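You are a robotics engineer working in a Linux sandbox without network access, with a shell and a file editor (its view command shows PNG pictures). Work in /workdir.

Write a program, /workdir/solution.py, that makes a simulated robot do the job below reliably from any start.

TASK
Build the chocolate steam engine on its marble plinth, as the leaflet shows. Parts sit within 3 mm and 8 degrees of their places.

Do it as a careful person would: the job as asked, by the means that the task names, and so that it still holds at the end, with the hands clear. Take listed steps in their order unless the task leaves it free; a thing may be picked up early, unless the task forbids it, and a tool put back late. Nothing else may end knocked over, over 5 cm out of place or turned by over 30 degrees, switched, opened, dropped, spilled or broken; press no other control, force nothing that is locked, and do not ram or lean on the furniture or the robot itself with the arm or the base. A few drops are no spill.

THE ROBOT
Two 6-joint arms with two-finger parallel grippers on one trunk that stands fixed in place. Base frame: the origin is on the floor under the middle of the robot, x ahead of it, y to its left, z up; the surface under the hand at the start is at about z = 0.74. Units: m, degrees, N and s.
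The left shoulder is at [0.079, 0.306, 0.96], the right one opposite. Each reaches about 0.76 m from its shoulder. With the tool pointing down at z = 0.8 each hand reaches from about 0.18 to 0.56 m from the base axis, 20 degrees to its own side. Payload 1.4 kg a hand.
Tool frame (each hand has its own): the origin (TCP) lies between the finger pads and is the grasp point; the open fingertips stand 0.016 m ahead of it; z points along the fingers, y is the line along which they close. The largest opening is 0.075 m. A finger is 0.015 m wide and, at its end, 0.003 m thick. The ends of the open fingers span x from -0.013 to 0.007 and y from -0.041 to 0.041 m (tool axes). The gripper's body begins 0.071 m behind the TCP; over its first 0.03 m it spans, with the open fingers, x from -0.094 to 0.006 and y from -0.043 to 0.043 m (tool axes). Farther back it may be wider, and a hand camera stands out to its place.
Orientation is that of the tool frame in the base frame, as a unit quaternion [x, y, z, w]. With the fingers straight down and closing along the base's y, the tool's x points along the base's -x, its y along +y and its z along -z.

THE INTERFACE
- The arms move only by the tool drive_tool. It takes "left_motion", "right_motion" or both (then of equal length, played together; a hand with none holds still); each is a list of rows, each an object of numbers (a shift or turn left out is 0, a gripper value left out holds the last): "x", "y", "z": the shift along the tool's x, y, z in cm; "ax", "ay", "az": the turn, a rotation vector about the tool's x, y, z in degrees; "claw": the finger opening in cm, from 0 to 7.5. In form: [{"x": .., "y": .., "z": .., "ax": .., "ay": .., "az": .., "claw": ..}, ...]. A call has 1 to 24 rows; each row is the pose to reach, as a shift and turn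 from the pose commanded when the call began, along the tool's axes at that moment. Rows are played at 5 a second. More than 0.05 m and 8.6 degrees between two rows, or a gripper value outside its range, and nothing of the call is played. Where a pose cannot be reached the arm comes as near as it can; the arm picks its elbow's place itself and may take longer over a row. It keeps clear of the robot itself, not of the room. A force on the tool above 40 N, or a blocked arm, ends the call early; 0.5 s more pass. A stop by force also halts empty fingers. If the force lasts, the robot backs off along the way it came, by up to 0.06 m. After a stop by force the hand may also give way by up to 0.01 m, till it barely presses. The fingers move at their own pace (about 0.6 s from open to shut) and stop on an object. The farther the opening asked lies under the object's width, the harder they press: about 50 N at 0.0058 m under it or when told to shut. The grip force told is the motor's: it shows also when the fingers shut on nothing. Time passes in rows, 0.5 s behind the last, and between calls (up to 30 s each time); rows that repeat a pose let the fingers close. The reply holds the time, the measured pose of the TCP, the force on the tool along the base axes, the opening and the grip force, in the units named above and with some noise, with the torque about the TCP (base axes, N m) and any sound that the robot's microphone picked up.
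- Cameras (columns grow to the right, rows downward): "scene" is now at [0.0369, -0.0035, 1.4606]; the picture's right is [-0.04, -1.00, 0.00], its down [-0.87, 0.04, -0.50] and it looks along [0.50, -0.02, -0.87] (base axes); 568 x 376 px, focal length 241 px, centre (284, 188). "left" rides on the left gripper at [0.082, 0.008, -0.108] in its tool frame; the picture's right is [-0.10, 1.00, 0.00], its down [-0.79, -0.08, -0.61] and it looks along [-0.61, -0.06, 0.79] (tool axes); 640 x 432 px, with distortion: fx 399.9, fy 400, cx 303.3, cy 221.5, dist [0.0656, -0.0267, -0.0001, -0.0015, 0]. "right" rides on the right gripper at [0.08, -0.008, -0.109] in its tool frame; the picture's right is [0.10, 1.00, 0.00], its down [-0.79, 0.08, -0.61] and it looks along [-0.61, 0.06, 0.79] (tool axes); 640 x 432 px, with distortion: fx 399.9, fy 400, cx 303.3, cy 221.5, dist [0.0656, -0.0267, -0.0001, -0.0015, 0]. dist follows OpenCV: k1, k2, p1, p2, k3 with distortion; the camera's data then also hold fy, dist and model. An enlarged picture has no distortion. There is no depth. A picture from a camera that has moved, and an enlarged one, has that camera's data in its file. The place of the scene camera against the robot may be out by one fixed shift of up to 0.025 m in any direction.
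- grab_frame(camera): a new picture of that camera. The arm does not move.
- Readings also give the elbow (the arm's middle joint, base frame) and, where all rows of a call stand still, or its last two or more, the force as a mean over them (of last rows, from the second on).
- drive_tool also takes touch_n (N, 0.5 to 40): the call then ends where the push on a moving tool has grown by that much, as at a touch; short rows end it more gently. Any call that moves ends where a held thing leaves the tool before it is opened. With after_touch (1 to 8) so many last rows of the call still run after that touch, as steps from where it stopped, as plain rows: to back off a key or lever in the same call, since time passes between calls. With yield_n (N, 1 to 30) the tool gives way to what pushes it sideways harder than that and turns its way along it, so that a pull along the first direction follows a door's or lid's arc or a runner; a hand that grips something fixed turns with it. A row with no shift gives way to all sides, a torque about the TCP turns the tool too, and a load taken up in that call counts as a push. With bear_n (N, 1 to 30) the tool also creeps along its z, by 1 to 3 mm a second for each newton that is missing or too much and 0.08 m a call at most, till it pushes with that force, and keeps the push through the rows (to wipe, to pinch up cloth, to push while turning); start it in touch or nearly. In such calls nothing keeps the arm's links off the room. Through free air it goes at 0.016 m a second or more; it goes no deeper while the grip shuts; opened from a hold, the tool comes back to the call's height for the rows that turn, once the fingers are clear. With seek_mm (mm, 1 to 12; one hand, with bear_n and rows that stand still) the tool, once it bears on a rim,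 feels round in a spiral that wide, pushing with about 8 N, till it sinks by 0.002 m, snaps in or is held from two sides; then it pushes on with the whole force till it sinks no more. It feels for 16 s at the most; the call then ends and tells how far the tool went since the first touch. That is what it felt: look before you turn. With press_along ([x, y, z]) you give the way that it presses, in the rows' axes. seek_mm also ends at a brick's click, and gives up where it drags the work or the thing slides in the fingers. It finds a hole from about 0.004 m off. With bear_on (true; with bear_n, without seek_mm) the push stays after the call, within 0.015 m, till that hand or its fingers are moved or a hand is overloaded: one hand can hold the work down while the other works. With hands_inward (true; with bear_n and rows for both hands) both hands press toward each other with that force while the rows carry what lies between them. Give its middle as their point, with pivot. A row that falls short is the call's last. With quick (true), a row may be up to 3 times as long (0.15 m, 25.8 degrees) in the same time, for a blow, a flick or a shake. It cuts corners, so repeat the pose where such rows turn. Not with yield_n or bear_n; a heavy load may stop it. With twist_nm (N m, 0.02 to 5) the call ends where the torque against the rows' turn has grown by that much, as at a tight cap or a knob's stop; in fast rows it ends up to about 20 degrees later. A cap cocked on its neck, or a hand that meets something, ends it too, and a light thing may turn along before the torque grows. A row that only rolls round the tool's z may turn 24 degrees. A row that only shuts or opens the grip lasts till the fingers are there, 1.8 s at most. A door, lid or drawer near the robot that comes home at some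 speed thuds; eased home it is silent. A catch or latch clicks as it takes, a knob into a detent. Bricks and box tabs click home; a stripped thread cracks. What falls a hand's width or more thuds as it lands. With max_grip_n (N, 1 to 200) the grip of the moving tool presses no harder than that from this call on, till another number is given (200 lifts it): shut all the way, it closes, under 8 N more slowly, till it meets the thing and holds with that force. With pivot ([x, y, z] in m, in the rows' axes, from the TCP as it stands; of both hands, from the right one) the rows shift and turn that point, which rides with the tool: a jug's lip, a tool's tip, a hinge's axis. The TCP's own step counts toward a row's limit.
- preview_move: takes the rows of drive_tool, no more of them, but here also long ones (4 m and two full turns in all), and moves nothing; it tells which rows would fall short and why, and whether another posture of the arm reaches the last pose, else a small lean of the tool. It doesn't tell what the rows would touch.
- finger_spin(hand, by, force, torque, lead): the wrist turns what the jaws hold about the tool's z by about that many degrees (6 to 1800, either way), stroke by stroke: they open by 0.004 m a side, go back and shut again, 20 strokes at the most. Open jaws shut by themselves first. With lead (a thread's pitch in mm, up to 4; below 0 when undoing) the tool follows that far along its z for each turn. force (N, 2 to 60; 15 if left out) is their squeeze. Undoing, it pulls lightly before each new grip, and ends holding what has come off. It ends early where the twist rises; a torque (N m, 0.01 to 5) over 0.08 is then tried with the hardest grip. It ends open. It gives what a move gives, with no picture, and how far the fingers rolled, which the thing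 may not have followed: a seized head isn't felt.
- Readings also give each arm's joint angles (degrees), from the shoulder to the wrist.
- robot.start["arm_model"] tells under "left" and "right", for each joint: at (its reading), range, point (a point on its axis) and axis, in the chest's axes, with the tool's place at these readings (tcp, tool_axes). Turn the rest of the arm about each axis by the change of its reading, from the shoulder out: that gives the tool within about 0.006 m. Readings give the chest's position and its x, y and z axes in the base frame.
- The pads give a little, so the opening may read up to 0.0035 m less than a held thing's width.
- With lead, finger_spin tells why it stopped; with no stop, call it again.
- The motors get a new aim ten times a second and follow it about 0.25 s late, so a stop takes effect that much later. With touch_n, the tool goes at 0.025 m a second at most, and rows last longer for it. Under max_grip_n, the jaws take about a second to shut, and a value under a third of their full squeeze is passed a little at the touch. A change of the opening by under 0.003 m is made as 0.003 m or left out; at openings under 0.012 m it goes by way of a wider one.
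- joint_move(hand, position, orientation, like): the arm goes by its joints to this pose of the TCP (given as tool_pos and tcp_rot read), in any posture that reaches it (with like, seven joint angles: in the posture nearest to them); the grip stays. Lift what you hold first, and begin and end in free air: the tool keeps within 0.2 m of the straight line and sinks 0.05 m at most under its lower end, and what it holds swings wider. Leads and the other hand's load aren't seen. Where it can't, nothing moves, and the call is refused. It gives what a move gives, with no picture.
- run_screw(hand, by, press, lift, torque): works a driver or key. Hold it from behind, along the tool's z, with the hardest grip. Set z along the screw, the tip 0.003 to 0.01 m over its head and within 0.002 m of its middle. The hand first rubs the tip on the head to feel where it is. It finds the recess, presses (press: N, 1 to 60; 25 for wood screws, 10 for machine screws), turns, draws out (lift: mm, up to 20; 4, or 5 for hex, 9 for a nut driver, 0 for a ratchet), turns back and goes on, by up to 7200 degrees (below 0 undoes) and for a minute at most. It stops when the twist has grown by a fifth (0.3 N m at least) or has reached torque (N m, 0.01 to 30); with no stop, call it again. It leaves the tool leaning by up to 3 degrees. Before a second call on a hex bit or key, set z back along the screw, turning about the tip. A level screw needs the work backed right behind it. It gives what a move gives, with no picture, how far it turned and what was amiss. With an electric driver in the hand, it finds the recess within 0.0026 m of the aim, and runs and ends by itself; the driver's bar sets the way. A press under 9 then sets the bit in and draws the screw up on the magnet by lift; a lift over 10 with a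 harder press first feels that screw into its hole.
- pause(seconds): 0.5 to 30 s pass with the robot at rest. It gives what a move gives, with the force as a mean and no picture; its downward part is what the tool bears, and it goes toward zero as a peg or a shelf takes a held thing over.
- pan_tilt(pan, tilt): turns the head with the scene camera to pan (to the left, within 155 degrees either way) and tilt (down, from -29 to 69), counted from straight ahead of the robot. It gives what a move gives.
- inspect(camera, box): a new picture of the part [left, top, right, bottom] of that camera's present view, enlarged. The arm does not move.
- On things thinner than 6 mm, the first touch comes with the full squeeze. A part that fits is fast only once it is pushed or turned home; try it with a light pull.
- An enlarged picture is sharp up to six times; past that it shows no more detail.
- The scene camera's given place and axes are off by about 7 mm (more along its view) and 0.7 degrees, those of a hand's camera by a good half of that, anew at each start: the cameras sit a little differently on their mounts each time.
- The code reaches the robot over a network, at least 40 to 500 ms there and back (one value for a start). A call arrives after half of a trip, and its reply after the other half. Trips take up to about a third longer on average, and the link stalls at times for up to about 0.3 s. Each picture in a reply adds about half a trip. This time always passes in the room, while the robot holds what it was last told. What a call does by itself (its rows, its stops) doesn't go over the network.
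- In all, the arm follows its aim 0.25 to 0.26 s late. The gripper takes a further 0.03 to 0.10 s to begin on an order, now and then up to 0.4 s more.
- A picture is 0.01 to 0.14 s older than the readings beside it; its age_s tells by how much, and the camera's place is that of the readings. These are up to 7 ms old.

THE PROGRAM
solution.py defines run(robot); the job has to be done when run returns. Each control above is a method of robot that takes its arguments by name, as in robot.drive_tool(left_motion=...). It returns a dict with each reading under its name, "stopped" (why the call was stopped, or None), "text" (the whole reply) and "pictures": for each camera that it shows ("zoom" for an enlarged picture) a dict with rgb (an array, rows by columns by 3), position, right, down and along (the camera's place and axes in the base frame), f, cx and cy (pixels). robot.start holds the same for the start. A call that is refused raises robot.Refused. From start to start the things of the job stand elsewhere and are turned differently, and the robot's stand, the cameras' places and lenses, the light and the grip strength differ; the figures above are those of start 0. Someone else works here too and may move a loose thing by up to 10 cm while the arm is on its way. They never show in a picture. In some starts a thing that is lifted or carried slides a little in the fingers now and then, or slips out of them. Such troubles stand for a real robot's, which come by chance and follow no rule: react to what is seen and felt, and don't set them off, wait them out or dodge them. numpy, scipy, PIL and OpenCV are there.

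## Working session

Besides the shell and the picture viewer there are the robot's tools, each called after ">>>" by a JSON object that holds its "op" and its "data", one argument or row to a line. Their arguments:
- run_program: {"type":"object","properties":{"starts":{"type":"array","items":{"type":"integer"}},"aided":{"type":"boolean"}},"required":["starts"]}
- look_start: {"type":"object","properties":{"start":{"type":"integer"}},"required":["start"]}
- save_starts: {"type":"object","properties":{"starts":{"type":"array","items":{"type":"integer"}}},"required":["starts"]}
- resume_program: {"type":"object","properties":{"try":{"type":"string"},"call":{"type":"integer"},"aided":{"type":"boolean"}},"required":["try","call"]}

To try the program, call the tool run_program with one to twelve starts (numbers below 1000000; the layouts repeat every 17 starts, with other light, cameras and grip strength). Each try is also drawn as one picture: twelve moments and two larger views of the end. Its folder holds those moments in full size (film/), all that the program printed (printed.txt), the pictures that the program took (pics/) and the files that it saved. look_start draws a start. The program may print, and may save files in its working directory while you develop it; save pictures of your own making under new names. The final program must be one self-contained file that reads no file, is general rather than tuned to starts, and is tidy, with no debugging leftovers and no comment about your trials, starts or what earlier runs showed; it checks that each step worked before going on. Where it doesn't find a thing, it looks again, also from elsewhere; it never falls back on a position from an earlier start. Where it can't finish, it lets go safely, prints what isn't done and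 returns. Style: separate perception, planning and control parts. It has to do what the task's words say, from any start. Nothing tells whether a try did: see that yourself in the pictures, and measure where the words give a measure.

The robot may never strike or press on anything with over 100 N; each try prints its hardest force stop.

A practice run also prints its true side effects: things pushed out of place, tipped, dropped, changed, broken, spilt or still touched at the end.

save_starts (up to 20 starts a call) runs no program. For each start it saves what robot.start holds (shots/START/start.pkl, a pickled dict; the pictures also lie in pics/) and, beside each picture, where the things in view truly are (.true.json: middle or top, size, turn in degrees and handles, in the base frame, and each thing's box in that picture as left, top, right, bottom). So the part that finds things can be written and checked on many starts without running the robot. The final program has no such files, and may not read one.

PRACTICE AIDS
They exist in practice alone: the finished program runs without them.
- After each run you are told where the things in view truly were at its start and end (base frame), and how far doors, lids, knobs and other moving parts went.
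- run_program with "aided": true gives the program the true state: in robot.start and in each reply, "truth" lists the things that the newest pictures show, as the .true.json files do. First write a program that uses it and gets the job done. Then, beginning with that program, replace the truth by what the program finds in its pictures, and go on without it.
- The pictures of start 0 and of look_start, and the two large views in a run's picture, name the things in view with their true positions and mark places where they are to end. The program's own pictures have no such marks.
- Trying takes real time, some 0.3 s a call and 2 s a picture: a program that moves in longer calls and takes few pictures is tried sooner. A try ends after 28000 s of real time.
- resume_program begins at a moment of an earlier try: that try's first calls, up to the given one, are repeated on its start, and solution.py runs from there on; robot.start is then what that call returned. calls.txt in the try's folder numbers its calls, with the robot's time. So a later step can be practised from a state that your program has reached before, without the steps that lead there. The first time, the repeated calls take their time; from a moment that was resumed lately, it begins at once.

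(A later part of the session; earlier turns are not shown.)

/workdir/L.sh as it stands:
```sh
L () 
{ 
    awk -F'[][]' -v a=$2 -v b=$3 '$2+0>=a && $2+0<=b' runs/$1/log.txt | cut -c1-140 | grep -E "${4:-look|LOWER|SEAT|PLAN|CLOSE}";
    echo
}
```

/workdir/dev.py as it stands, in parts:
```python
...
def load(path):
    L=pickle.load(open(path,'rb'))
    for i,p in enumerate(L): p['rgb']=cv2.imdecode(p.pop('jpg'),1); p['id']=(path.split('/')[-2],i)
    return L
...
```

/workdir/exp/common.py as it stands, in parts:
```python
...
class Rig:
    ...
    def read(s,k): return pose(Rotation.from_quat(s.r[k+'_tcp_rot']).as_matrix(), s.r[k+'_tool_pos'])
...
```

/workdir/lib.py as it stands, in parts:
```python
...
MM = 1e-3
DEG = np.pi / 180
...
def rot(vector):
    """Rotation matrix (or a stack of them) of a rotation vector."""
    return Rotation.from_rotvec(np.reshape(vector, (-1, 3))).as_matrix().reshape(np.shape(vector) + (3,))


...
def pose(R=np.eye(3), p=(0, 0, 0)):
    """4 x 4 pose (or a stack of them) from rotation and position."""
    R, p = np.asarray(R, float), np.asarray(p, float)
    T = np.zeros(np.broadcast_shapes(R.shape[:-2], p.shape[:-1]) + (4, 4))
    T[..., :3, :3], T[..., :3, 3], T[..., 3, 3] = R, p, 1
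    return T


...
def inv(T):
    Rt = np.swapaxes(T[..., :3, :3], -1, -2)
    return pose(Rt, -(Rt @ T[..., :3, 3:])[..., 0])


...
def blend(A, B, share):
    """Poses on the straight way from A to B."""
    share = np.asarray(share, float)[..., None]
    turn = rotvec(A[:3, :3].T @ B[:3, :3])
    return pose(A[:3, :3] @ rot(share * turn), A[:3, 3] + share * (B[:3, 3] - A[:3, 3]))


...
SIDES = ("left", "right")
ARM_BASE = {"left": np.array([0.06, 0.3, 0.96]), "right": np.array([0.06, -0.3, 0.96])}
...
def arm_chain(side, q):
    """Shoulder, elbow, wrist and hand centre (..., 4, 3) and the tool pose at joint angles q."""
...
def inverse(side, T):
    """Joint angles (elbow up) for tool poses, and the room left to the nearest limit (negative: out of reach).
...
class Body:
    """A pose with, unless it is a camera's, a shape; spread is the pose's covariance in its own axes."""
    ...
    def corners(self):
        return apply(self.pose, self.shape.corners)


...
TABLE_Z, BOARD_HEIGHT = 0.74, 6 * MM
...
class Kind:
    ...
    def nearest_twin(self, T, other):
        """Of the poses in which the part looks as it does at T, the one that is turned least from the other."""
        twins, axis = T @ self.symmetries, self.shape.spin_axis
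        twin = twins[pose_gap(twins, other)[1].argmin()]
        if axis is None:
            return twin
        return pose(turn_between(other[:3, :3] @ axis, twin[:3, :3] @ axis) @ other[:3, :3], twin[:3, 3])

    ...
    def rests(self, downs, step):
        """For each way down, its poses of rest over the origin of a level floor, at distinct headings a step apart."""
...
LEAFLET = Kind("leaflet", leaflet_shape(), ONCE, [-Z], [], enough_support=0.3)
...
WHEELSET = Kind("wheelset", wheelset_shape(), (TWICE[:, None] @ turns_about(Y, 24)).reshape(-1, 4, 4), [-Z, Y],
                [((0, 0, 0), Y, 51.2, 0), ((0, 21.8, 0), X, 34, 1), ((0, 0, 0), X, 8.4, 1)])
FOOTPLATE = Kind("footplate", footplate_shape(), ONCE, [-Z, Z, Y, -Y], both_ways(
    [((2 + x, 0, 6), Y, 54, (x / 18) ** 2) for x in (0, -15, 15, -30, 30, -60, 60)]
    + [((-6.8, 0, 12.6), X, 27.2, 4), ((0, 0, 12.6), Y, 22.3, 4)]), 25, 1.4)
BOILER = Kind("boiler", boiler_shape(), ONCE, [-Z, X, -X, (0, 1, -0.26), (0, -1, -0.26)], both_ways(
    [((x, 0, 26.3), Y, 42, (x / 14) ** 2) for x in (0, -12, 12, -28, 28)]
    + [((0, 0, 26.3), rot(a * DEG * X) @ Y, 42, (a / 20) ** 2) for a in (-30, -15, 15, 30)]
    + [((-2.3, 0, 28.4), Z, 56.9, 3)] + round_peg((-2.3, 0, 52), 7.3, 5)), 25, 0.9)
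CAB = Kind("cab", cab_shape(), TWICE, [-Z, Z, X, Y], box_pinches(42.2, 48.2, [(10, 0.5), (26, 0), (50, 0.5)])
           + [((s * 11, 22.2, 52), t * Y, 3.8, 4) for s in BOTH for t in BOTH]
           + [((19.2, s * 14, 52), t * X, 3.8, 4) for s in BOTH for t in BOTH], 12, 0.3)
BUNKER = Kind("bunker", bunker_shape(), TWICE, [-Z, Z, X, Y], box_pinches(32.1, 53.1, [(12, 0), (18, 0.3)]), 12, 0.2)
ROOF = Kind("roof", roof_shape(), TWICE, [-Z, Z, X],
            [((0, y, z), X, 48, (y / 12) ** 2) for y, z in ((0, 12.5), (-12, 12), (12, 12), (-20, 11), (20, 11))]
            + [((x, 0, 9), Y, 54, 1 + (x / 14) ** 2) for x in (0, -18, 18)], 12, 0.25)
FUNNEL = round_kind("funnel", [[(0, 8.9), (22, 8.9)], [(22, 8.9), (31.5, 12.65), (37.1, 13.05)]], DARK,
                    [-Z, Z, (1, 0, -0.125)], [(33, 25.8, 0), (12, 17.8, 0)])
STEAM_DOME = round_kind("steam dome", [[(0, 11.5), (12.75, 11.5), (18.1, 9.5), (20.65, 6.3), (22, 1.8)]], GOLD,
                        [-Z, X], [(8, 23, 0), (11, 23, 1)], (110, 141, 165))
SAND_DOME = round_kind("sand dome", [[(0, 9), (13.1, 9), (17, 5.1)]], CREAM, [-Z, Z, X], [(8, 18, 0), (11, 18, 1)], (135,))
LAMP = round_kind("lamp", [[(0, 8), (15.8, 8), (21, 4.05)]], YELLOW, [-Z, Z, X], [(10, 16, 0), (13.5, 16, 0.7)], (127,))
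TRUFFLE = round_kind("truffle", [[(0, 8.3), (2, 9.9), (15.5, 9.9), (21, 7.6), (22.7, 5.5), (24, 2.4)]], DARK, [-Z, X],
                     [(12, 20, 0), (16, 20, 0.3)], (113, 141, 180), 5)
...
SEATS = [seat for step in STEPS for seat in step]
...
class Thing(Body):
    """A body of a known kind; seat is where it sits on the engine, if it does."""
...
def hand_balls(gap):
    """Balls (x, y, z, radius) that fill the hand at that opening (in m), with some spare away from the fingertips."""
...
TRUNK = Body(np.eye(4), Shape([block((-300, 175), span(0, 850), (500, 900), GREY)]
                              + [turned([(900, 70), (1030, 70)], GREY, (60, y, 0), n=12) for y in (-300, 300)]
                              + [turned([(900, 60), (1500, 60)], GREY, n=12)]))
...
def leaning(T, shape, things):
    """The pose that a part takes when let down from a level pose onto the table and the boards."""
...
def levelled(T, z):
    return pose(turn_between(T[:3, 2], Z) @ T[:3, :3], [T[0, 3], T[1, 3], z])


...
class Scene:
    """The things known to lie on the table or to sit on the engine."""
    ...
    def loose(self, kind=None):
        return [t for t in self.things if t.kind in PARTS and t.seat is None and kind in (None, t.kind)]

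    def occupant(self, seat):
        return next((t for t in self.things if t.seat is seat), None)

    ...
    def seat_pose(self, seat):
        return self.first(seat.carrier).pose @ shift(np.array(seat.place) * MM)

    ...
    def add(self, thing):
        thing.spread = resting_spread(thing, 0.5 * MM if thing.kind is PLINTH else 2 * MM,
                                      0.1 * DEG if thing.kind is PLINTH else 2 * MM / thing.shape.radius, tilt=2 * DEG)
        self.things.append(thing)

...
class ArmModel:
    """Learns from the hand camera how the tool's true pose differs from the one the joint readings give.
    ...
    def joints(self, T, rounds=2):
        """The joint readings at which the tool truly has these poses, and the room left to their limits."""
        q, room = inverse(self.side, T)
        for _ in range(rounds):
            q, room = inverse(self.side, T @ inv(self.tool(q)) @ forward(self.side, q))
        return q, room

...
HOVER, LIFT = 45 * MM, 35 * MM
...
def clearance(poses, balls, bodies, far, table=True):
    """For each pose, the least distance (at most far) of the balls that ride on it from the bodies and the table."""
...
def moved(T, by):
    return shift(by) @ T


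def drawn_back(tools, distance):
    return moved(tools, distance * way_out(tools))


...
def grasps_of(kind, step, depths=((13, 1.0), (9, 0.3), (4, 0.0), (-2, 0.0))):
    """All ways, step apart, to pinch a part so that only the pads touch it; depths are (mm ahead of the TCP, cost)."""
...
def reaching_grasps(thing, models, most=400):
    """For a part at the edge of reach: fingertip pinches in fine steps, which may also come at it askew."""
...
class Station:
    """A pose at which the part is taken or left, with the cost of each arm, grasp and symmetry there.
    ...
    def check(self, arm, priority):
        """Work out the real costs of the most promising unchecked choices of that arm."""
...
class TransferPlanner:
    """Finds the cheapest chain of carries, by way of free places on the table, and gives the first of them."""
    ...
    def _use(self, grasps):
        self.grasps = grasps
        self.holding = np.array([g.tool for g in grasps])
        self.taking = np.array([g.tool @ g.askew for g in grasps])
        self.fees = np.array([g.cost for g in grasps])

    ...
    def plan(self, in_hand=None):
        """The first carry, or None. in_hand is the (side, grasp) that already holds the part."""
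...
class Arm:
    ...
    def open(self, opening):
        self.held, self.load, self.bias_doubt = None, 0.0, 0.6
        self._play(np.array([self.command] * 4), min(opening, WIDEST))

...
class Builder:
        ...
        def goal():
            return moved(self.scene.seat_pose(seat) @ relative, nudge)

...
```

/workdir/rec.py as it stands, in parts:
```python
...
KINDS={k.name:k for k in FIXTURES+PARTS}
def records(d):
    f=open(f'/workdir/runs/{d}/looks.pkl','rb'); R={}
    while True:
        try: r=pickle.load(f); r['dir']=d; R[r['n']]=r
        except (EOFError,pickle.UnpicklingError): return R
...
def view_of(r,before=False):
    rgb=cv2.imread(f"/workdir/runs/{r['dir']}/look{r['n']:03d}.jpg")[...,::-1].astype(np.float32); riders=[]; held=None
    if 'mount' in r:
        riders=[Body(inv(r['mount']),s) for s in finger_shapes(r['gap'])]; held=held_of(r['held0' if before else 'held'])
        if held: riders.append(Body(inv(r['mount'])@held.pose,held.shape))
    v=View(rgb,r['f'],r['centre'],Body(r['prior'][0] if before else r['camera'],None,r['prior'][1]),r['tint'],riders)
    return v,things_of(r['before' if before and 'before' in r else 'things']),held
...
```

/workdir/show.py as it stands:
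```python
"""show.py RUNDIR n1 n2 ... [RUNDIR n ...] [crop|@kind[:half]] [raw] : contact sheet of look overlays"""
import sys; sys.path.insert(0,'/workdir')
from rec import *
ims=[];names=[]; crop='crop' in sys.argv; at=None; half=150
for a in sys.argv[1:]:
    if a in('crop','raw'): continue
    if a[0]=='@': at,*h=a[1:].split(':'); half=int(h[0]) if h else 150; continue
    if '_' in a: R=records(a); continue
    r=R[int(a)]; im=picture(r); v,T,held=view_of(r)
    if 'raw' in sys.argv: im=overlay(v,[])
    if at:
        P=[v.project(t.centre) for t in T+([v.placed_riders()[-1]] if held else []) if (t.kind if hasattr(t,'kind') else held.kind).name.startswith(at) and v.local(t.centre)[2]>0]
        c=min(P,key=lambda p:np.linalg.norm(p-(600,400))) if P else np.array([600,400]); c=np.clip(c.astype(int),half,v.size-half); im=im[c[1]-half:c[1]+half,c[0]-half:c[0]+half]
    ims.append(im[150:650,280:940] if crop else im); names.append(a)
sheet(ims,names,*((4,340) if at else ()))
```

View /workdir/tmp/a.png

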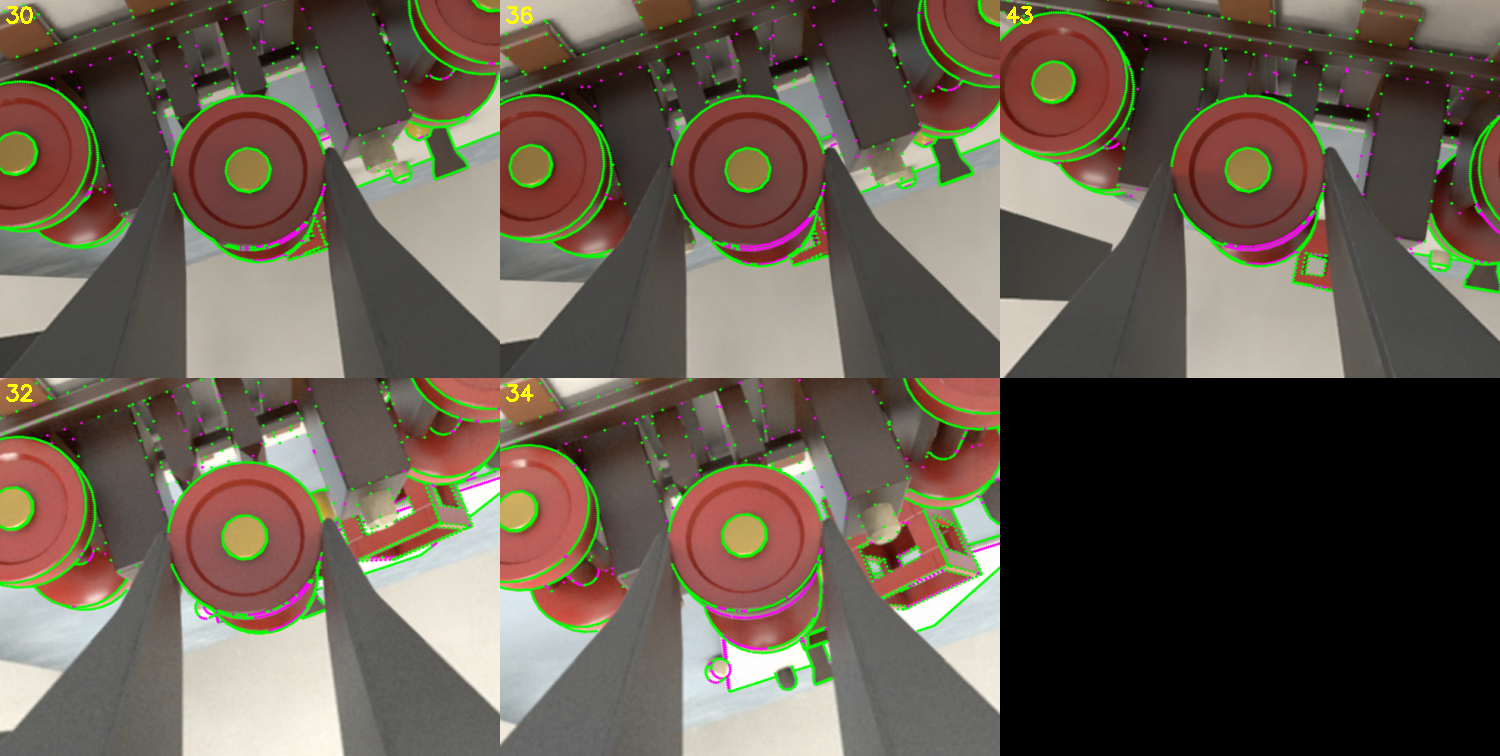

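```bash
cd /workdir && . ./L.sh;  L 017_start22 195 362 "LOWER|SEAT|PLAN|CLOSE|TROUBLE|look|ident" | cut -c1-130 | head -60; python3 -c "
import sys; sys.argv=['x','017_start22','37','41','42','46']
exec(open('show.py').read())"
```

```text
[ 196] look35 d=0.4mm 0.1deg sup 0.92  
[ 200] CLOSE gap 53.0 F 23.8 moved [-0.8 0.3 -0.5]
[ 204] look36 d=0.8mm 0.1deg sup 0.85  held 0.97/333 [-0.2 0. 0.4 0. -0.2 0.1]
[ 204] PLAN footplate in hand -> l cost 0.6 w54 seat3 (510,-51,814) 30v yaw88 0s
[ 209] look37 d=4.2mm 0.3deg sup 0.80 boar:0.42/130 held 0.95/332 [-0. -0. 0.1 -0. -0. 0.]
[ 214] look38 d=1.5mm 0.1deg sup 0.84 boar:0.53/125 held 0.93/333 [0. 0. -0. -0. 0. 0.]
[ 218] look39 d=0.9mm 0.0deg sup 0.83 boar:0.51/127 held 0.94/332 [-0. 0. -0. 0. 0. -0.]
[ 224] look40 d=0.4mm 0.1deg sup 0.86  held 0.93/332 [0. -0. 0. 0. 0. -0.]
[ 230] look41 d=0.6mm 0.0deg sup 0.83 boar:0.53/137 held 0.95/333 [0. -0. -0. 0. 0. -0.]
[ 236] look42 d=0.9mm 0.1deg sup 0.85  held 0.95/335 [0. 0. 0. 0. -0.1 -0.]
[ 236] LOWERED False [0.3 1.6 7.] 0.6
[ 244] look43 d=0.6mm 0.0deg sup 0.85  held 0.94/335 [-0. -0. -0. -0. -0. 0.]
[ 250] look44 d=1.1mm 0.1deg sup 0.84  held 0.95/331 [0. 0. -0. 0. -0. -0.]
[ 250] LOWERED False [1.6 1.3 6.8] 0.5
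[ 257] look45 d=0.7mm 0.1deg sup 0.84  held 0.95/332 [0. -0. -0. 0. -0.1 0.]
[ 263] look46 d=0.6mm 0.1deg sup 0.86  held 0.95/333 [0. 0. -0. 0. -0.1 -0.]
[ 263] LOWERED False [-0.3 -0.3 7.1] 0.5
[ 269] look47 d=0.7mm 0.1deg sup 0.88  held 0.93/335 [-0. 0. 0. 0. 0. -0.]
[ 275] look48 d=0.3mm 0.0deg sup 0.91  held 0.94/332 [0. -0. -0. -0. -0.1 0.]
[ 275] LOWERED False [-0.5 -0. 6.9] 0.5
[ 282] look49 d=1.1mm 0.1deg sup 0.88  held 0.95/330 [-0. 0. 0. -0. 0. 0.]
[ 288] look50 d=0.9mm 0.1deg sup 0.86  held 0.95/334 [0. -0. -0. 0. -0.1 0.]
[ 288] LOWERED False [0. -0.5 7.1] 0.7
[ 295] look51 d=0.7mm 0.0deg sup 0.85  held 0.94/335 [-0. 0. 0. 0. -0. -0.]
[ 301] look52 d=0.6mm 0.1deg sup 0.88  held 0.96/332 [0. -0. -0. 0. -0.1 0.]
[ 301] LOWERED False [1. 2.5 7.] 0.4
[ 302] TROUBLE the footplate doesn't go into its place
[ 303] PLAN footplate in hand -> None 2s
[ 308] look53 d=1.2mm 0.2deg sup 0.85  held 0.95/337 [0. 0. -0. 0. 0. -0.]
[ 312] look54 d=0.7mm 0.1deg sup 0.81  held 0.96/336 [0. 0. -0. 0. -0. -0.]
[ 316] look55 d=0.4mm 0.0deg sup 0.84  held 0.96/338 [0. -0. -0. 0. -0. -0.]
[ 323] look56 d=0.6mm 0.1deg sup 0.85  
[ 323] identified footplate [1.3 0.6 -0.4] 0.2 views 1
[ 323] TROUBLE the grasp was of no use
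[ 337] look58 d=1.8mm 0.3deg sup 0.83 boar:0.47/123 boar:0.49/28 
[ 341] look59 d=1.5mm 0.3deg sup 0.77 boar:0.22/140 
[ 345] look60 d=0.4mm 0.1deg sup 0.80 boar:0.54/344 
[ 345] PLAN footplate (620,437,745) 3^ yaw-8 -> l cost 2.7 w54 seat3 (510,-66,815) 30v yaw88 from (632,435,759) 27v yaw173 0s
[ 351] look61 d=0.4mm 0.1deg sup 0.85  
[ 351] identified footplate [34.1 53.1 -8.2] 4.6 views 1
[ 351] PLAN footplate (654,490,737) 1^ yaw-11 -> None 2s
[ 351] TROUBLE there is no way to take the footplate to its place
[ 361] PLAN footplate (654,490,737) 1^ yaw-11 -> None 2s
[ 361] TROUBLE there is no footplate that can be taken to its place
```

View /workdir/tmp/a.png

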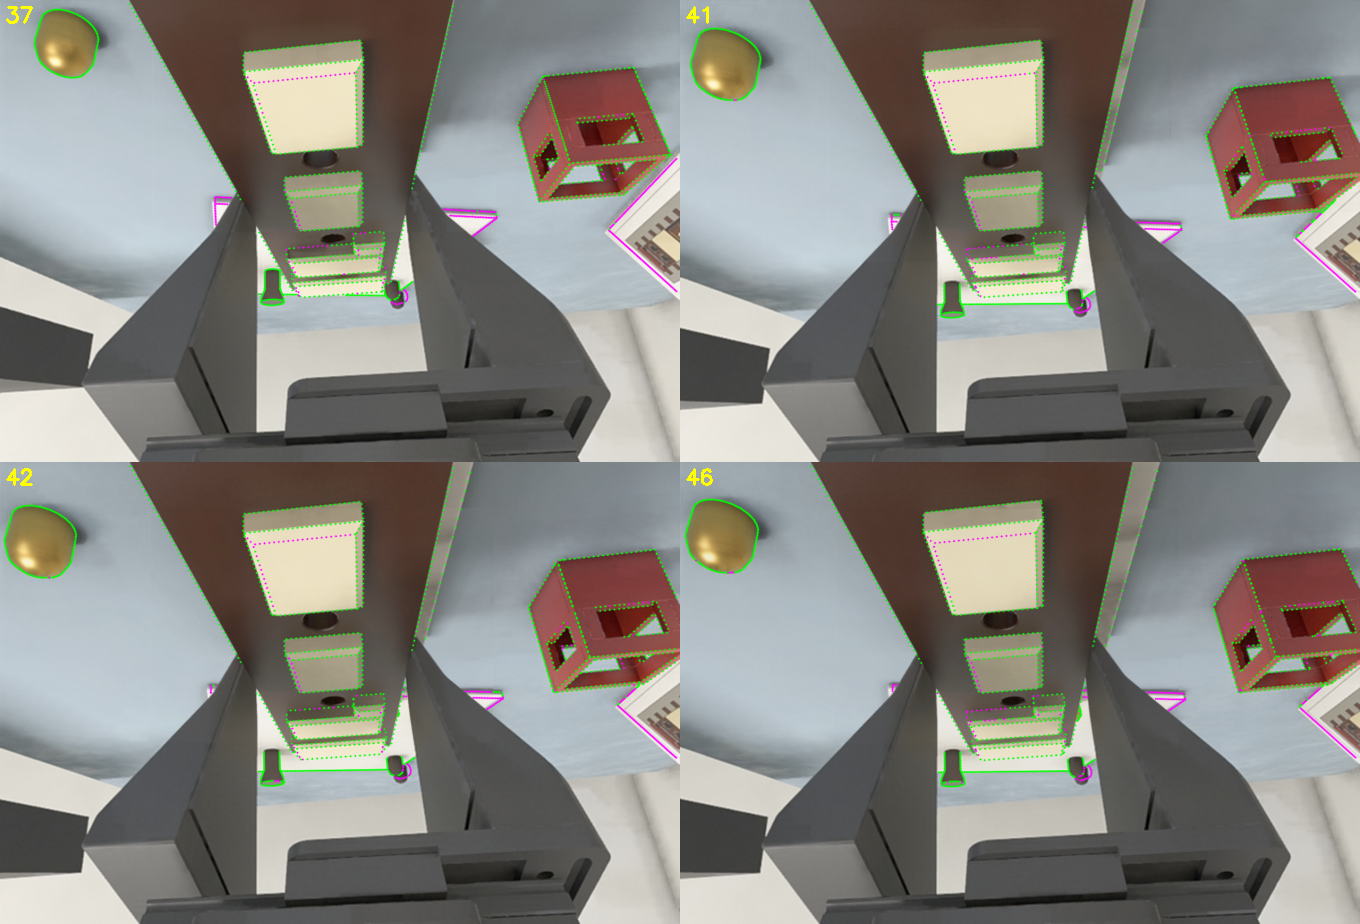

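```bash
cd /workdir && . ./L.sh;  L 017_start29 340 445 "." | grep -v settle | cut -c1-150 | head -60
```

```text
[ 340] line miss [-0. 0.3 -0.6] 0.2 F=[-0. -1. 2.]
[ 343] look64 d=0.2mm 0.1deg sup 0.95  held 0.86/185 [-0. -0.1 0. 0.1 -0.2 0.1]
[ 343] LOWERED True [0.1 0. 0.3] 0.2
[ 346] line miss [0.4 0.1 -1.5] 0.1 F=[0. 0. -1.]
[ 349] look65 d=0.5mm 0.1deg sup 0.88  
[ 349] SEATED True cab [0.2 -0.2 0.1] 0.1
[ 349] PLAN lamp (517,-209,746) 1^ yaw-0 -> l cost 3.9 w16 seat7 (377,240,830) 45v yaw84 from (513,-201,765) 46v yaw121 0s
[ 350] travel l q=[-46 66 51 16 -12 8] miss [0.4 0.2 1.6] 0.2
[ 353] look66 d=1.5mm 0.5deg sup 0.90  
[ 353] identified lamp [-1.9 0.9 0.9] 0.9 views 1
[ 354] line miss [-0.7 -0.5 -0.8] 0.3 F=[-2. 2. -0.]
[ 357] look67 d=1.2mm 0.1deg sup 0.97  
[ 358] line miss [-0.5 0.6 -0.5] 0.3 F=[-2. 2. 0.]
[ 361] look68 d=0.7mm 0.2deg sup 0.96  
[ 363] CLOSE gap 15.4 F 7.1 moved [4.5 -1. 2.2]
[ 367] look69 d=0.2mm 0.0deg sup 0.96  
[ 371] CLOSE gap 15.4 F 6.7 moved [-0.1 -0.7 1.3]
[ 375] look70 d=1.5mm 0.1deg sup 0.95  
[ 379] CLOSE gap 15.1 F 10.3 moved [-2.1 0.3 -0.3]
[ 380] line miss [1.9 -2. 5.9] 0.3 F=[2. -2. -0.]
[ 383] look71 d=1.1mm 0.1deg sup 0.97  held 0.94/89 [-3.3 -0.1 -2.2 -0.3 1. 0.3]
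[ 383] PLAN lamp in hand -> l cost 1.9 w16 seat7 (375,240,829) 47v yaw100 0s
[ 384] travel l q=[7 7 120 49 -48 85] miss [-1.1 2.2 -3.2] 0.2
[ 387] look72 d=1.3mm 0.1deg sup 0.89  held 0.92/90 [-0.1 -0.2 0.2 -0.1 0.3 0.1]
[ 388] line miss [-14.4 -0.2 -17.8] 4.4 F=[0. 5. 8.]
[ 389] STOP stopped in row 3 (left hand): the held thing left the tool; the commanded pose is now the measured one []
[ 389] TROUBLE the lamp has slipped out of the fingers
[ 390] line miss [3.4 0.7 4.2] 1.0 F=[-0. 0. 0.]
[ 392] travel l q=[80 -10 112 70 0 0] miss [-0.7 0.8 0.5] 0.2
[ 400] ENGINE moved 0.0
[ 400] FORGOT []
[ 400] SURVEY73 missing []
[ 400] INSPECT
[ 401] travel l q=[-27 15 90 75 -1 -1] miss [0.3 1.9 1.9] 0.3
[ 404] look74 d=1.6mm 0.1deg sup 0.52 boar:0.20/189 whee:0.30/70 foot:0.21/150 boil:0.14/243 bunk:0.08/71 cab:0.14/151 
[ 404] verdict boiler False (0.97, 228) [-4.5 -0.2 0.4] 11
[ 404] verdict bunker False (0.84, 84) [-1.8 -15.4 10.7] 11
[ 404] verdict cab False (0.84, 158) [-5.2 -9.8 6.9] 10
[ 405] travel l q=[-30 14 91 75 -1 101] miss [1.3 -1.4 0.1] 0.3
[ 408] look75 d=1.6mm 0.3deg sup 0.53 foot:0.13/89 boil:0.15/243 bunk:0.17/66 cab:0.13/121 
[ 408] verdict boiler False (0.96, 235) [-3.8 -0.2 1.7] 11
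[ 408] verdict bunker False (0.25, 72) False False
[ 408] verdict cab False (0.9, 118) [-6.1 -11.2 10.2] 11
[ 410] travel l q=[-27 11 95 74 -1 -106] miss [0.4 -0.7 -0.6] 0.3
[ 413] look76 d=0.0mm 0.0deg sup 0.00 NO FIT 
[ 413] TROUBLE the engine is not where it was
[ 414] travel l q=[80 -10 112 70 0 0] miss [-0.8 -0.2 -1.1] 0.5
[ 422] ENGINE moved 0.0
[ 422] FORGOT []
[ 422] SURVEY77 missing []
[ 422] INSPECT
[ 423] travel l q=[-27 15 90 75 -1 -1] miss [0.3 0.2 2.] 0.6
[ 426] look78 d=1.6mm 0.3deg sup 0.49 boar:0.16/195 whee:0.31/70 foot:0.22/152 boil:0.13/244 bunk:0.08/75 cab:0.15/157 
[ 426] verdict boiler False (0.98, 233) [-4.2 -0.5 0.6] 11
[ 426] verdict bunker False (0.85, 85) [-1. -15.4 10.4] 11
[ 426] verdict cab False (0.79, 157) [-5.2 -9.8 7.1] 9
[ 427] travel l q=[-30 14 91 74 -1 101] miss [0.8 -0.2 -0.3] 0.4
[ 430] look79 d=1.1mm 0.4deg sup 0.53 whee:0.45/33 foot:0.12/98 boil:0.14/243 bunk:0.16/68 cab:0.14/118 
[ 430] verdict boiler False (0.88, 250) [-3.5 -0.4 1.2] 11
[ 430] verdict bunker False (0.32, 72) False False
```

```bash
cd /workdir && cat > tmp/t.py <<'E'
import json,glob,numpy as np
for s in range(17):
    f=sorted(glob.glob(f'shots/{s}/pics/*scene*.true.json')+glob.glob(f'shots/{s}/*scene*.true.json'))
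    d=json.load(open(f[0]))
    if s==0: print(str(d)[:400])
    T=d if isinstance(d,list) else d['things']
    o=[]
    for t in T:
        p=t.get('middle') or t.get('top')
        r=min(np.hypot(p[0]-.06,p[1]-y) for y in(-.3,.3))
        if r>.62 or 'plinth' in t['name']: o.append(f"{t['name'][:14]}({p[0]:.2f},{p[1]:.2f}) r{r*1e3:.0f}")
    print(s,' | '.join(o))
E
python3 -c "exec(open('tmp/t.py').read())"
```

```text
{'time_s': 0.0, 'things': [{'name': 'marble track plinth', 'centre': [0.492, -0.061, 0.774], 'size': [0.25, 0.11, 0.069], 'yaw': -99.0, 'tilt': 0, 'foot_top_z': [0.74, 0.809], 'box': [253, 159, 329, 195]}, {'name': 'chocolate wheelset', 'centre': [0.56, 0.29, 0.763], 'size': [0.034, 0.051, 0.034], 'yaw': -113.0, 'tilt': 0, 'foot_top_z': [0.746, 0.78], 'box': [182, 152, 198, 169]}, {'name': 'chocolTraceback (most recent call last):
  File "<string>", line 1, in <module>
    exec(open('tmp/t.py').read())
    ~~~~^^^^^^^^^^^^^^^^^^^^^^^^^
  File "<string>", line 10, in <module>
  File "<string>", line 10, in <genexpr>
TypeError: 'NoneType' object is not subscriptable
```

```bash
cd /workdir && sed -i "s/t.get('middle') or t.get('top')/t['centre']/; /if s==0/d" tmp/t.py && python3 -c "exec(open('tmp/t.py').read())" | sed 's/chocolate //g'; python3 -c "
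import sys; sys.argv=['x','017_start29','72','74']
exec(open('show.py').read())"
```

```text
0 marble track p(0.49,-0.06) r494 | foot(0.68,0.38) r623 | boil(0.67,0.07) r650
1 marble track p(0.36,0.12) r349 | boil(0.75,0.36) r696 | steam dome(0.72,-0.28) r659 | cab(0.62,0.04) r621
2 marble track p(0.48,0.10) r466 | foot(0.76,0.41) r709 | coal bunker(0.75,-0.15) r709 | coal truffle(0.77,-0.29) r709
3 marble track p(0.40,0.14) r379 | whee(0.68,0.20) r632 | boil(0.69,0.10) r659
4 marble track p(0.64,0.09) r618 | foot(0.70,0.40) r648 | cab roof(0.66,0.52) r639 | coal bunker(0.74,-0.25) r681
5 marble track p(0.50,-0.05) r501
6 marble track p(0.47,0.06) r476 | cab roof(0.72,0.47) r679
7 marble track p(0.52,0.03) r529 | boil(0.78,0.42) r728 | cab(0.72,0.04) r714 | cab roof(0.74,0.31) r685 | coal truffle(0.78,-0.38) r723
8 marble track p(0.38,0.22) r326 | foot(0.59,0.64) r633 | boil(0.71,0.55) r699 | lamp(0.65,-0.05) r641
9 marble track p(0.39,0.17) r359 | whee(0.74,0.47) r697 | steam dome(0.73,-0.14) r688
10 marble track p(0.48,0.04) r497 | boil(0.74,0.40) r689 | cab(0.81,-0.22) r756 | coal bunker(0.62,-0.02) r628
11 marble track p(0.40,0.14) r375 | boil(0.69,0.51) r663
12 marble track p(0.35,0.14) r335 | foot(0.66,0.48) r627
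13 marble track p(0.38,0.05) r406 | whee(0.72,0.37) r665 | steam dome(0.65,0.05) r638 | coal truffle(0.72,-0.19) r669
14 marble track p(0.49,0.15) r455 | cab roof(0.75,0.40) r697
15 marble track p(0.53,-0.05) r538 | boil(0.64,-0.02) r642 | steam dome(0.67,-0.20) r620
16 marble track p(0.54,0.03) r552 | boil(0.71,0.34) r656 | funn(0.71,-0.29) r648 | steam dome(0.74,-0.31) r682 | cab roof(0.79,0.23) r735
```

View /workdir/tmp/a.png

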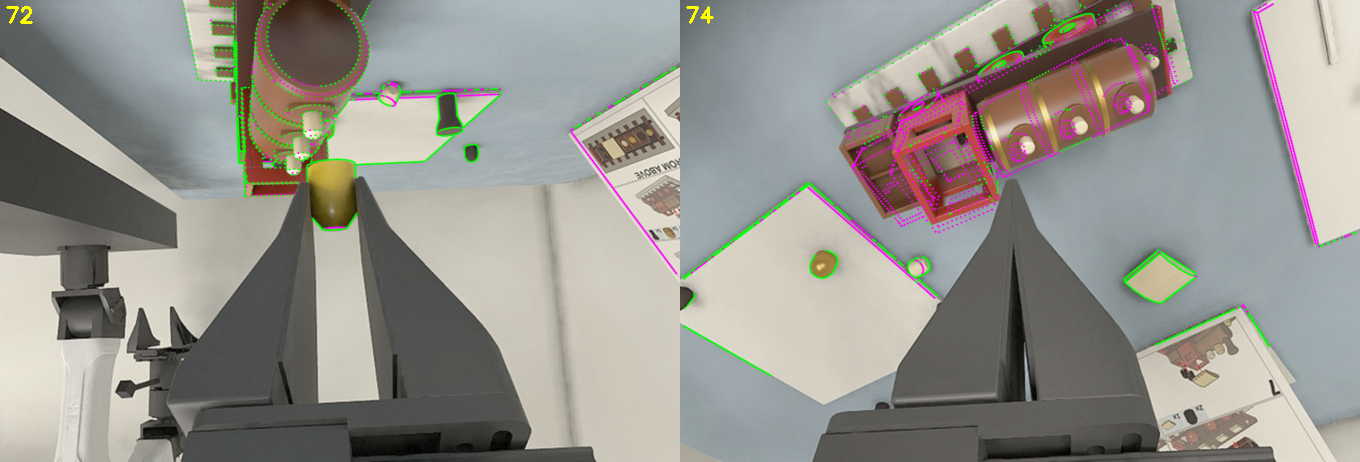

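```bash
cd /workdir && sed -n '384,392p' runs/017_start29/calls.txt | cut -c1-600; cat > tmp/t.py <<'E'
from rec import *
R=records('017_start29'); r=R[72]; v,T,held=view_of(r)
tool=r['camera']@inv(r['mount']); sc=Scene(); sc.things=T
seat=SEATS[7]; goal=moved(sc.seat_pose(seat),13*MM*Z); goal=held.kind.nearest_twin(goal,tool@held.pose)
print('tool',tool[:3,3],'part',(tool@held.pose)[:3,3],'goal',goal[:3,3], 'plinth',T[0].pose[:3,3],T[0].pose[:3,0])
g=goal@inv(held.pose); B=hand_balls(r['gap'])
for s in np.linspace(0,1,6):
    P=blend(tool,g,s)
    print(round(s,1),[(t.kind.name[:4],round(float(clearance(P[None],B,[t],.03,False)[0])*1e3,1)) for t in T+[Thing(TRUNK.pose,TRUNK.shape,kind=LEAFLET)] if clearance(P[None],B,[t],.03,False)[0]<.02], inverse('left',P)[0]/DEG)
print(arm_chain('left',r['q'])[0])
E
python3 -c "exec(open('tmp/t.py').read())"; ls runs/017_start29/film
```

```text
384 511.1 s drive_tool
385 512.2 s pause
386 512.3 s inspect
387 512.5 s inspect
388 516.8 s drive_tool
389 518.0 s drive_tool
390 520.0 s drive_tool
391 523.7 s drive_tool
392 526.9 s drive_tool
tool [0.37 0.24 0.9 ] part [0.38 0.23 0.88] goal [0.38 0.23 0.82] plinth [0.37 0.14 0.74] [-0.1  -0.99 -0.  ]
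0.0 [] [  5.23  10.13 116.41  50.03 -47.03  84.41]
0.2 [] [  5.38  11.29 118.06  47.37 -47.08  84.62]
0.4 [('boil', 12.8)] [  5.53  12.58 119.59  44.71 -47.13  84.84]
0.6 [('boil', 5.2)] [  5.68  14.   120.99  42.04 -47.18  85.05]
0.8 [('boil', 3.5)] [  5.83  15.55 122.26  39.37 -47.24  85.27]
1.0 [('foot', 10.4), ('boil', 4.2)] [  5.97  17.22 123.41  36.7  -47.29  85.48]
[[0.08 0.3  0.96]
 [0.11 0.31 1.22]
 [0.34 0.33 1.12]
 [0.35 0.33 1.05]]
00_0s.png
01_27s.png
02_65s.png
03_91s.png
04_120s.png
05_170s.png
06_211s.png
07_299s.png
08_373s.png
09_461s.png
10_592s.png
11_619s.png
```

```bash
cd /workdir && cat > tmp/t.py <<'E'
from rec import *
def feasible(kind,r,yaw):
    sc=Scene(); rest=next(kind.rests(kind.downs[:1],30*DEG))[0]
    t=Thing(pose(rot(yaw*DEG*Z),[.06+r,.3,TABLE_Z])@rest,kind.shape,kind=kind); sc.things=[t]
    models=[ArmModel(s) for s in SIDES]
    P=TransferPlanner(sc,models,t,[]); P._use(grasps_of(kind,5*DEG)+reaching_grasps(t,models))
    st=Station(P,t.pose,source=True)
    for _ in range(40):
        if (np.isfinite(st.cost[0])&~st.checked[0]).any(): st.check(0,P.fees)
        c=np.where(st.checked[0],st.cost[0],np.inf)+P.fees[:,None]
        if np.isfinite(c.min()): break
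    return c.min()
for kind in (TRUFFLE,STEAM_DOME,SAND_DOME,LAMP,FUNNEL,WHEELSET,ROOF,BUNKER,CAB,BOILER,FOOTPLATE):
    o=[]
    for yaw in ((0,) if kind.shape.spin_axis is Z else (0,30,45,60,90)):
        lo,hi=.6,.85
        for _ in range(6):
            m=(lo+hi)/2
            if np.isfinite(feasible(kind,m,yaw)): lo=m
            else: hi=m
        o.append(f'{yaw}:{lo*1e3:.0f}')
    print(kind.name,o,flush=True)
E
time python3 -c "exec(open('tmp/t.py').read())"; ls runs/017_start26/*.pkl runs/017_start23/*.pkl | tr '\n' ' ' | cut -c1-900
```

```text
truffle ['0:725']
steam dome ['0:713']
sand dome ['0:713']
lamp ['0:725']
funnel ['0:741']
wheelset ['0:760', '30:756', '45:748', '60:752', '90:745']
roof ['0:729', '30:721', '45:717', '60:729', '90:733']
bunker ['0:733', '30:733', '45:745', '60:748', '90:748']
cab ['0:768', '30:772', '45:764', '60:772', '90:772']
boiler ['0:760', '30:760', '45:756', '60:741', '90:721']
footplate ['0:756', '30:729', '45:709', '60:678', '90:600']
runs/017_start23/looks.pkl runs/017_start23/state0017.pkl runs/017_start23/state0030.pkl runs/017_start23/state0047.pkl runs/017_start23/state0093.pkl runs/017_start23/state0132.pkl runs/017_start23/state0157.pkl runs/017_start23/state0207.pkl runs/017_start23/state0233.pkl runs/017_start23/state0281.pkl runs/017_start23/state0320.pkl runs/017_start23/state0363.pkl runs/017_start23/state0415.pkl runs/017_start23/state0461.pkl runs/017_start23/state0506.pkl runs/017_start23/state0554.pkl runs/017_start23/state0604.pkl runs/017_start23/state0642.pkl runs/017_start23/state0689.pkl runs/017_start23/state0729.pkl runs/017_start23/state0788.pkl runs/017_start23/state0822.pkl runs/017_start26/looks.pkl runs/017_start26/state0017.pkl runs/017_start26/state0032.pkl runs/017_start26/state0048.pkl runs/017_start26/state0094.pkl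 runs/017_start26/state0134.pkl runs/017_start26/state0230.pkl runs/017_
real	0m26.218s
user	0m30.161s
sys	0m1.053s
```

```bash
cd /workdir && cat > sim.py <<'E'
"""Perceived scenes (state*.pkl) for planner tests."""
from rec import *
def state_of(f):
    if isinstance(f,int): f=(sorted(glob.glob(f'runs/01[7-9]_start{f}/state0*.pkl')+glob.glob(f'runs/02*_start{f}/state0*.pkl'))[2:3] or sorted(glob.glob(f'runs/*_start{f}/state.pkl')))[0]
    S=pickle.load(open(f,'rb')); sc=Scene(); models=[]
    for n,T,seat,*_ in S['things']:
        t=Thing(T,KINDS[n].shape,kind=KINDS[n],seat=None if seat is None else SEATS[seat]); sc.add(t)
    if f.endswith('state.pkl'):
      for t in sc.loose():
        if t.pose[2,2]>.9: t.pose=leaning(levelled(t.pose,t.pose[2,3]),t.shape,sc.things)
    for side in SIDES:
        m=ArmModel(side); m.state,m.covariance,m.mount,m.last_q=S['arms'][side][:4]; models.append(m)
    return sc,models
def dry(s,only=None):
    sc,models=state_of(s); out=[]; T0=time.time()
    for seat in SEATS:
        if sc.occupant(seat): continue
        c=sc.loose(seat.kind)
        if not c: sc.things.append(Thing(sc.seat_pose(seat),seat.kind.shape,None,seat.kind,seat)); continue
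        t=c[0]; o=seat.kind.name[:4]+':'
        for n in range(4 if only is None or seat.kind.name[:4] in only else 0):
            t0=time.time(); P=TransferPlanner(sc,models,t,[seat]); p=P.plan(); dt=time.time()-t0
            if p is None:
                P._use(grasps_of(t.kind,5*DEG)+reaching_grasps(t,models)); r=[]
                for st in (Station(P,t.pose,source=True),Station(P,moved(sc.seat_pose(seat),max((0,*seat.slides))*MM*Z),seat=seat)):
                    n0=int(np.isfinite(st.cost).sum())
                    for arm in (0,1):
                        for _ in range(60):
                            if (np.isfinite(st.cost[arm])&~st.checked[arm]).any(): st.check(arm,P.fees)
                    r.append(f'{int((np.isfinite(st.cost)&st.checked).sum())}/{n0}')
                o+=f'FAIL[{r[0]},{r[1]}]'; break
            o+=f"{p.side[0]}{p.cost:.0f}"+(f"({dt:.0f}s)" if dt>5 else '')+('' if p.seat else '>')
            t.pose=p.goal
            if p.seat: break
        t.pose=sc.seat_pose(seat); t.seat=seat
        if not o.endswith(':'): out.append(o)
    print(s,' '.join(out),f'{time.time()-T0:.0f}s',flush=True)
E
ls runs/017_start26/state07* ; cat > tmp/t.py <<'E'
from sim import *
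for f,kind in ((sorted(glob.glob('runs/017_start26/state07*'))[-1],STEAM_DOME),('runs/017_start23/state0822.pkl',ROOF),('runs/017_start23/state0788.pkl',ROOF)):
    sc,models=state_of(f); t=sc.loose(kind)[0]
    print(f,t.centre*1e3,t.pose[:3,2],t.corners[:,2].min())
    for m in models: print(m.side,'off',m.state[m.OFFSETS]/DEG,'sag',m.state[m.SAG]/DEG,'shift',m.state[m.SHIFT]*1e3,'r',np.linalg.norm((t.centre-ARM_BASE[m.side]-m.state[m.SHIFT])[:2]))
    print([(o.kind.name,(o.centre*1e3).round()) for o in sc.things if np.linalg.norm(o.centre-t.centre)<.25])
    P=TransferPlanner(sc,models,t,[]); P._use(grasps_of(kind,5*DEG)+reaching_grasps(t,models)); st=Station(P,t.pose,source=True)
    for arm in (0,1):
        g,s=np.nonzero(np.isfinite(st.cost[arm])); 
        if not len(g): continue
        tools=st.tools(g,s); q,room=models[arm].joints(tools,1)
        fl=np.array([clearance(T[None],hand_balls(P.grasps[k].opening),P.boards,3*MM)[0] for T,k in zip(tools,g)])
        se=np.array([clearance(np.stack([drawn_back(T,d*HOVER) for d in (0,.2,.5,1)]),hand_balls(P.grasps[k].opening),[Body(t.pose,kind.shape)],3*MM,False).min() for T,k in zip(tools,g)])
        ob=np.array([clearance(T[None],hand_balls(P.grasps[k].opening),P.obstacles,3*MM,False)[0] for T,k in zip(tools,g)])
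        A,B,C,D=room>2*DEG,fl>.3*MM,se>.7*MM,ob>.3*MM
        print(arm,len(g),'room',A.sum(),'floor',B.sum(),'self',C.sum(),'obst',D.sum(),'all',(A&B&C&D).sum(),'best room',room[B&C&D].max(initial=-9)/DEG,room[B&C].max(initial=-9)/DEG,room[B].max(initial=-9)/DEG)
E
python3 -c "exec(open('tmp/t.py').read())"; . ./L.sh; L 017_start23 788 815 . | cut -c1-150
```

```text
runs/017_start26/state0705.pkl
runs/017_start26/state0747.pkl
runs/017_start26/state0747.pkl [ 730.33 -136.79  749.9 ] [ 0.58 -0.8  -0.13] 0.7382684929594221
left off [ 0.44 -0.49  0.55  1.56 -1.03  4.79] sag [ 1.23 -0.61  1.79 -0.17] shift [ 8.79  0.59 -2.59] r 0.7930549193584511
right off [ 0.49  0.4  -0.43  0.53 -0.32 -4.34] sag [ 0.18  1.45 -0.96  1.46] shift [6.03 2.91 0.76] r 0.6833673935413845
[('board', array([ 510., -243.,  743.])), ('steam dome', array([ 730., -137.,  750.])), ('truffle', array([557.,   0., 751.]))]
1 1025 room 876 floor 0 self 995 obst 1025 all 0 best room -515.6620156177408 -515.6620156177408 -515.6620156177408
runs/017_start23/state0822.pkl [756.82 489.36 749.06] [-0.   -0.03  1.  ] 0.739484214681165
left off [ 0.09 -0.45 -0.41 -2.11  0.1   0.03] sag [ 1.25 -1.8   2.35  0.56] shift [-0.09 -2.23 -2.22] r 0.7227656944621931
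right off [-0.29 -0.83  1.02  0.86  0.94  1.98] sag [ 1.41 -0.49  0.29  2.66] shift [19.52 -6.04 -1.59] r 1.044695045656022
[('roof', array([757., 489., 749.]))]
0 49 room 29 floor 0 self 49 obst 49 all 0 best room -515.6620156177408 -515.6620156177408 -515.6620156177408
runs/017_start23/state0788.pkl [731.07 468.64 750.8 ] [-0.03 -0.01  1.  ] 0.7411263875145907
left off [ 0.1  -0.46 -0.38 -2.15  0.11  0.04] sag [ 1.2 -1.7  2.6  0.6] shift [-0.03 -2.37 -2.16] r 0.6925546447112026
right off [-0.29 -0.83  1.02  0.86  0.94  1.98] sag [ 1.41 -0.49  0.29  2.66] shift [19.52 -6.04 -1.59] r 1.0122517102288882
[('board', array([546., 345., 743.])), ('roof', array([731., 469., 751.]))]
0 401 room 346 floor 58 self 400 obst 401 all 40 best room 32.9863454055046 32.9863454055046 32.9863454055046
[ 788] look147 d=1.3mm 0.1deg sup 0.95  
[ 788] SEATED True truffle [-1.7 -0.2 -0.1] 0.1
[ 788] PLAN roof (731,469,742) 2^ yaw61 -> l cost 6.5 w48 seat13 (524,64,881) 54v yaw84 from (721,471,762) 56v yaw149 1s
[ 789] travel l q=[21 70 50 13 -30 31] miss [0.6 2. 4.1] 0.3
[ 792] look148 d=1.0mm 0.2deg sup 0.88  
[ 792] identified roof [0.8 0.9 -0.] 2.2 views 1
[ 792] PLAN roof (732,470,742) 1^ yaw61 -> l cost 7.0 w48 seat13 (525,76,880) 54v yaw84 from (712,478,762) 54v yaw151 1s
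[ 793] travel l q=[22 70 49 17 -30 32] miss [-2.4 1.2 0.2] 0.2
[ 796] look149 d=0.6mm 0.1deg sup 0.87  
[ 797] line miss [-1.3 0.2 -0.] 0.3 F=[-2. -0. 1.]
[ 800] look150 d=1.0mm 0.2deg sup 0.83  
[ 801] line miss [-0.7 1.1 -0.1] 0.3 F=[6. 2. -2.]
[ 804] settle False n=3 to [-2.7 -1.1 -2.7] 0.2
[ 807] look151 d=1.0mm 0.1deg sup 0.76  
[ 809] settle False n=2 to [-0.2 -1. -2.9] 0.7
[ 811] CLOSE gap 0.0 F 0.1 moved [-5.4 2.8 -1.1]
[ 812] TROUBLE the fingers have not closed squarely on the roof
[ 813] line miss [4.4 2.9 10.6] 1.1 F=[-4. -2. -0.]
[ 814] travel l q=[80 -10 112 70 0 0] miss [-4.1 -5.3 -9.2] 1.1
```

```bash
cd /workdir && python3 -c "
import sys; sys.argv=['x','017_start23','148','150','151','152']
exec(open('show.py').read())"; python3 -c "
import json,glob
for s,n in ((9,'steam'),(6,'roof'),(2,'truffle'),(7,'truffle'),(7,'boiler'),(16,'roof'),(15,'boiler'),(10,'cab')):
    d=json.load(open(sorted(glob.glob(f'shots/{s}/pics/*scene*.true.json')+glob.glob(f'shots/{s}/*scene*.true.json'))[0]))
    for t in d['things']:
        if n in t['name']: print(s,t['name'],t['centre'],t['yaw'],t['tilt'],t['foot_top_z'])
"
```

```text
9 steam dome [0.728, -0.137, 0.751] 49.0 0 [0.74, 0.762]
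6 cab roof [0.717, 0.47, 0.749] -118.0 0 [0.74, 0.758]
2 coal truffle [0.769, -0.295, 0.752] 161.0 0 [0.74, 0.764]
2 coal truffle [0.646, -0.349, 0.749] 176.0 90 [0.737, 0.761]
7 coal truffle [0.779, -0.38, 0.752] -91.0 0 [0.74, 0.764]
7 coal truffle [0.511, -0.18, 0.758] 157.0 0 [0.746, 0.77]
7 chocolate boiler [0.777, 0.425, 0.773] -116.0 9 [0.739, 0.808]
16 cab roof [0.792, 0.232, 0.749] 16.0 0 [0.74, 0.758]
15 chocolate boiler [0.64, -0.024, 0.768] -84.0 0 [0.74, 0.797]
10 chocolate cab [0.812, -0.222, 0.768] 149.0 0 [0.74, 0.796]
10 cab roof [0.336, 0.513, 0.749] -173.0 0 [0.74, 0.758]
```

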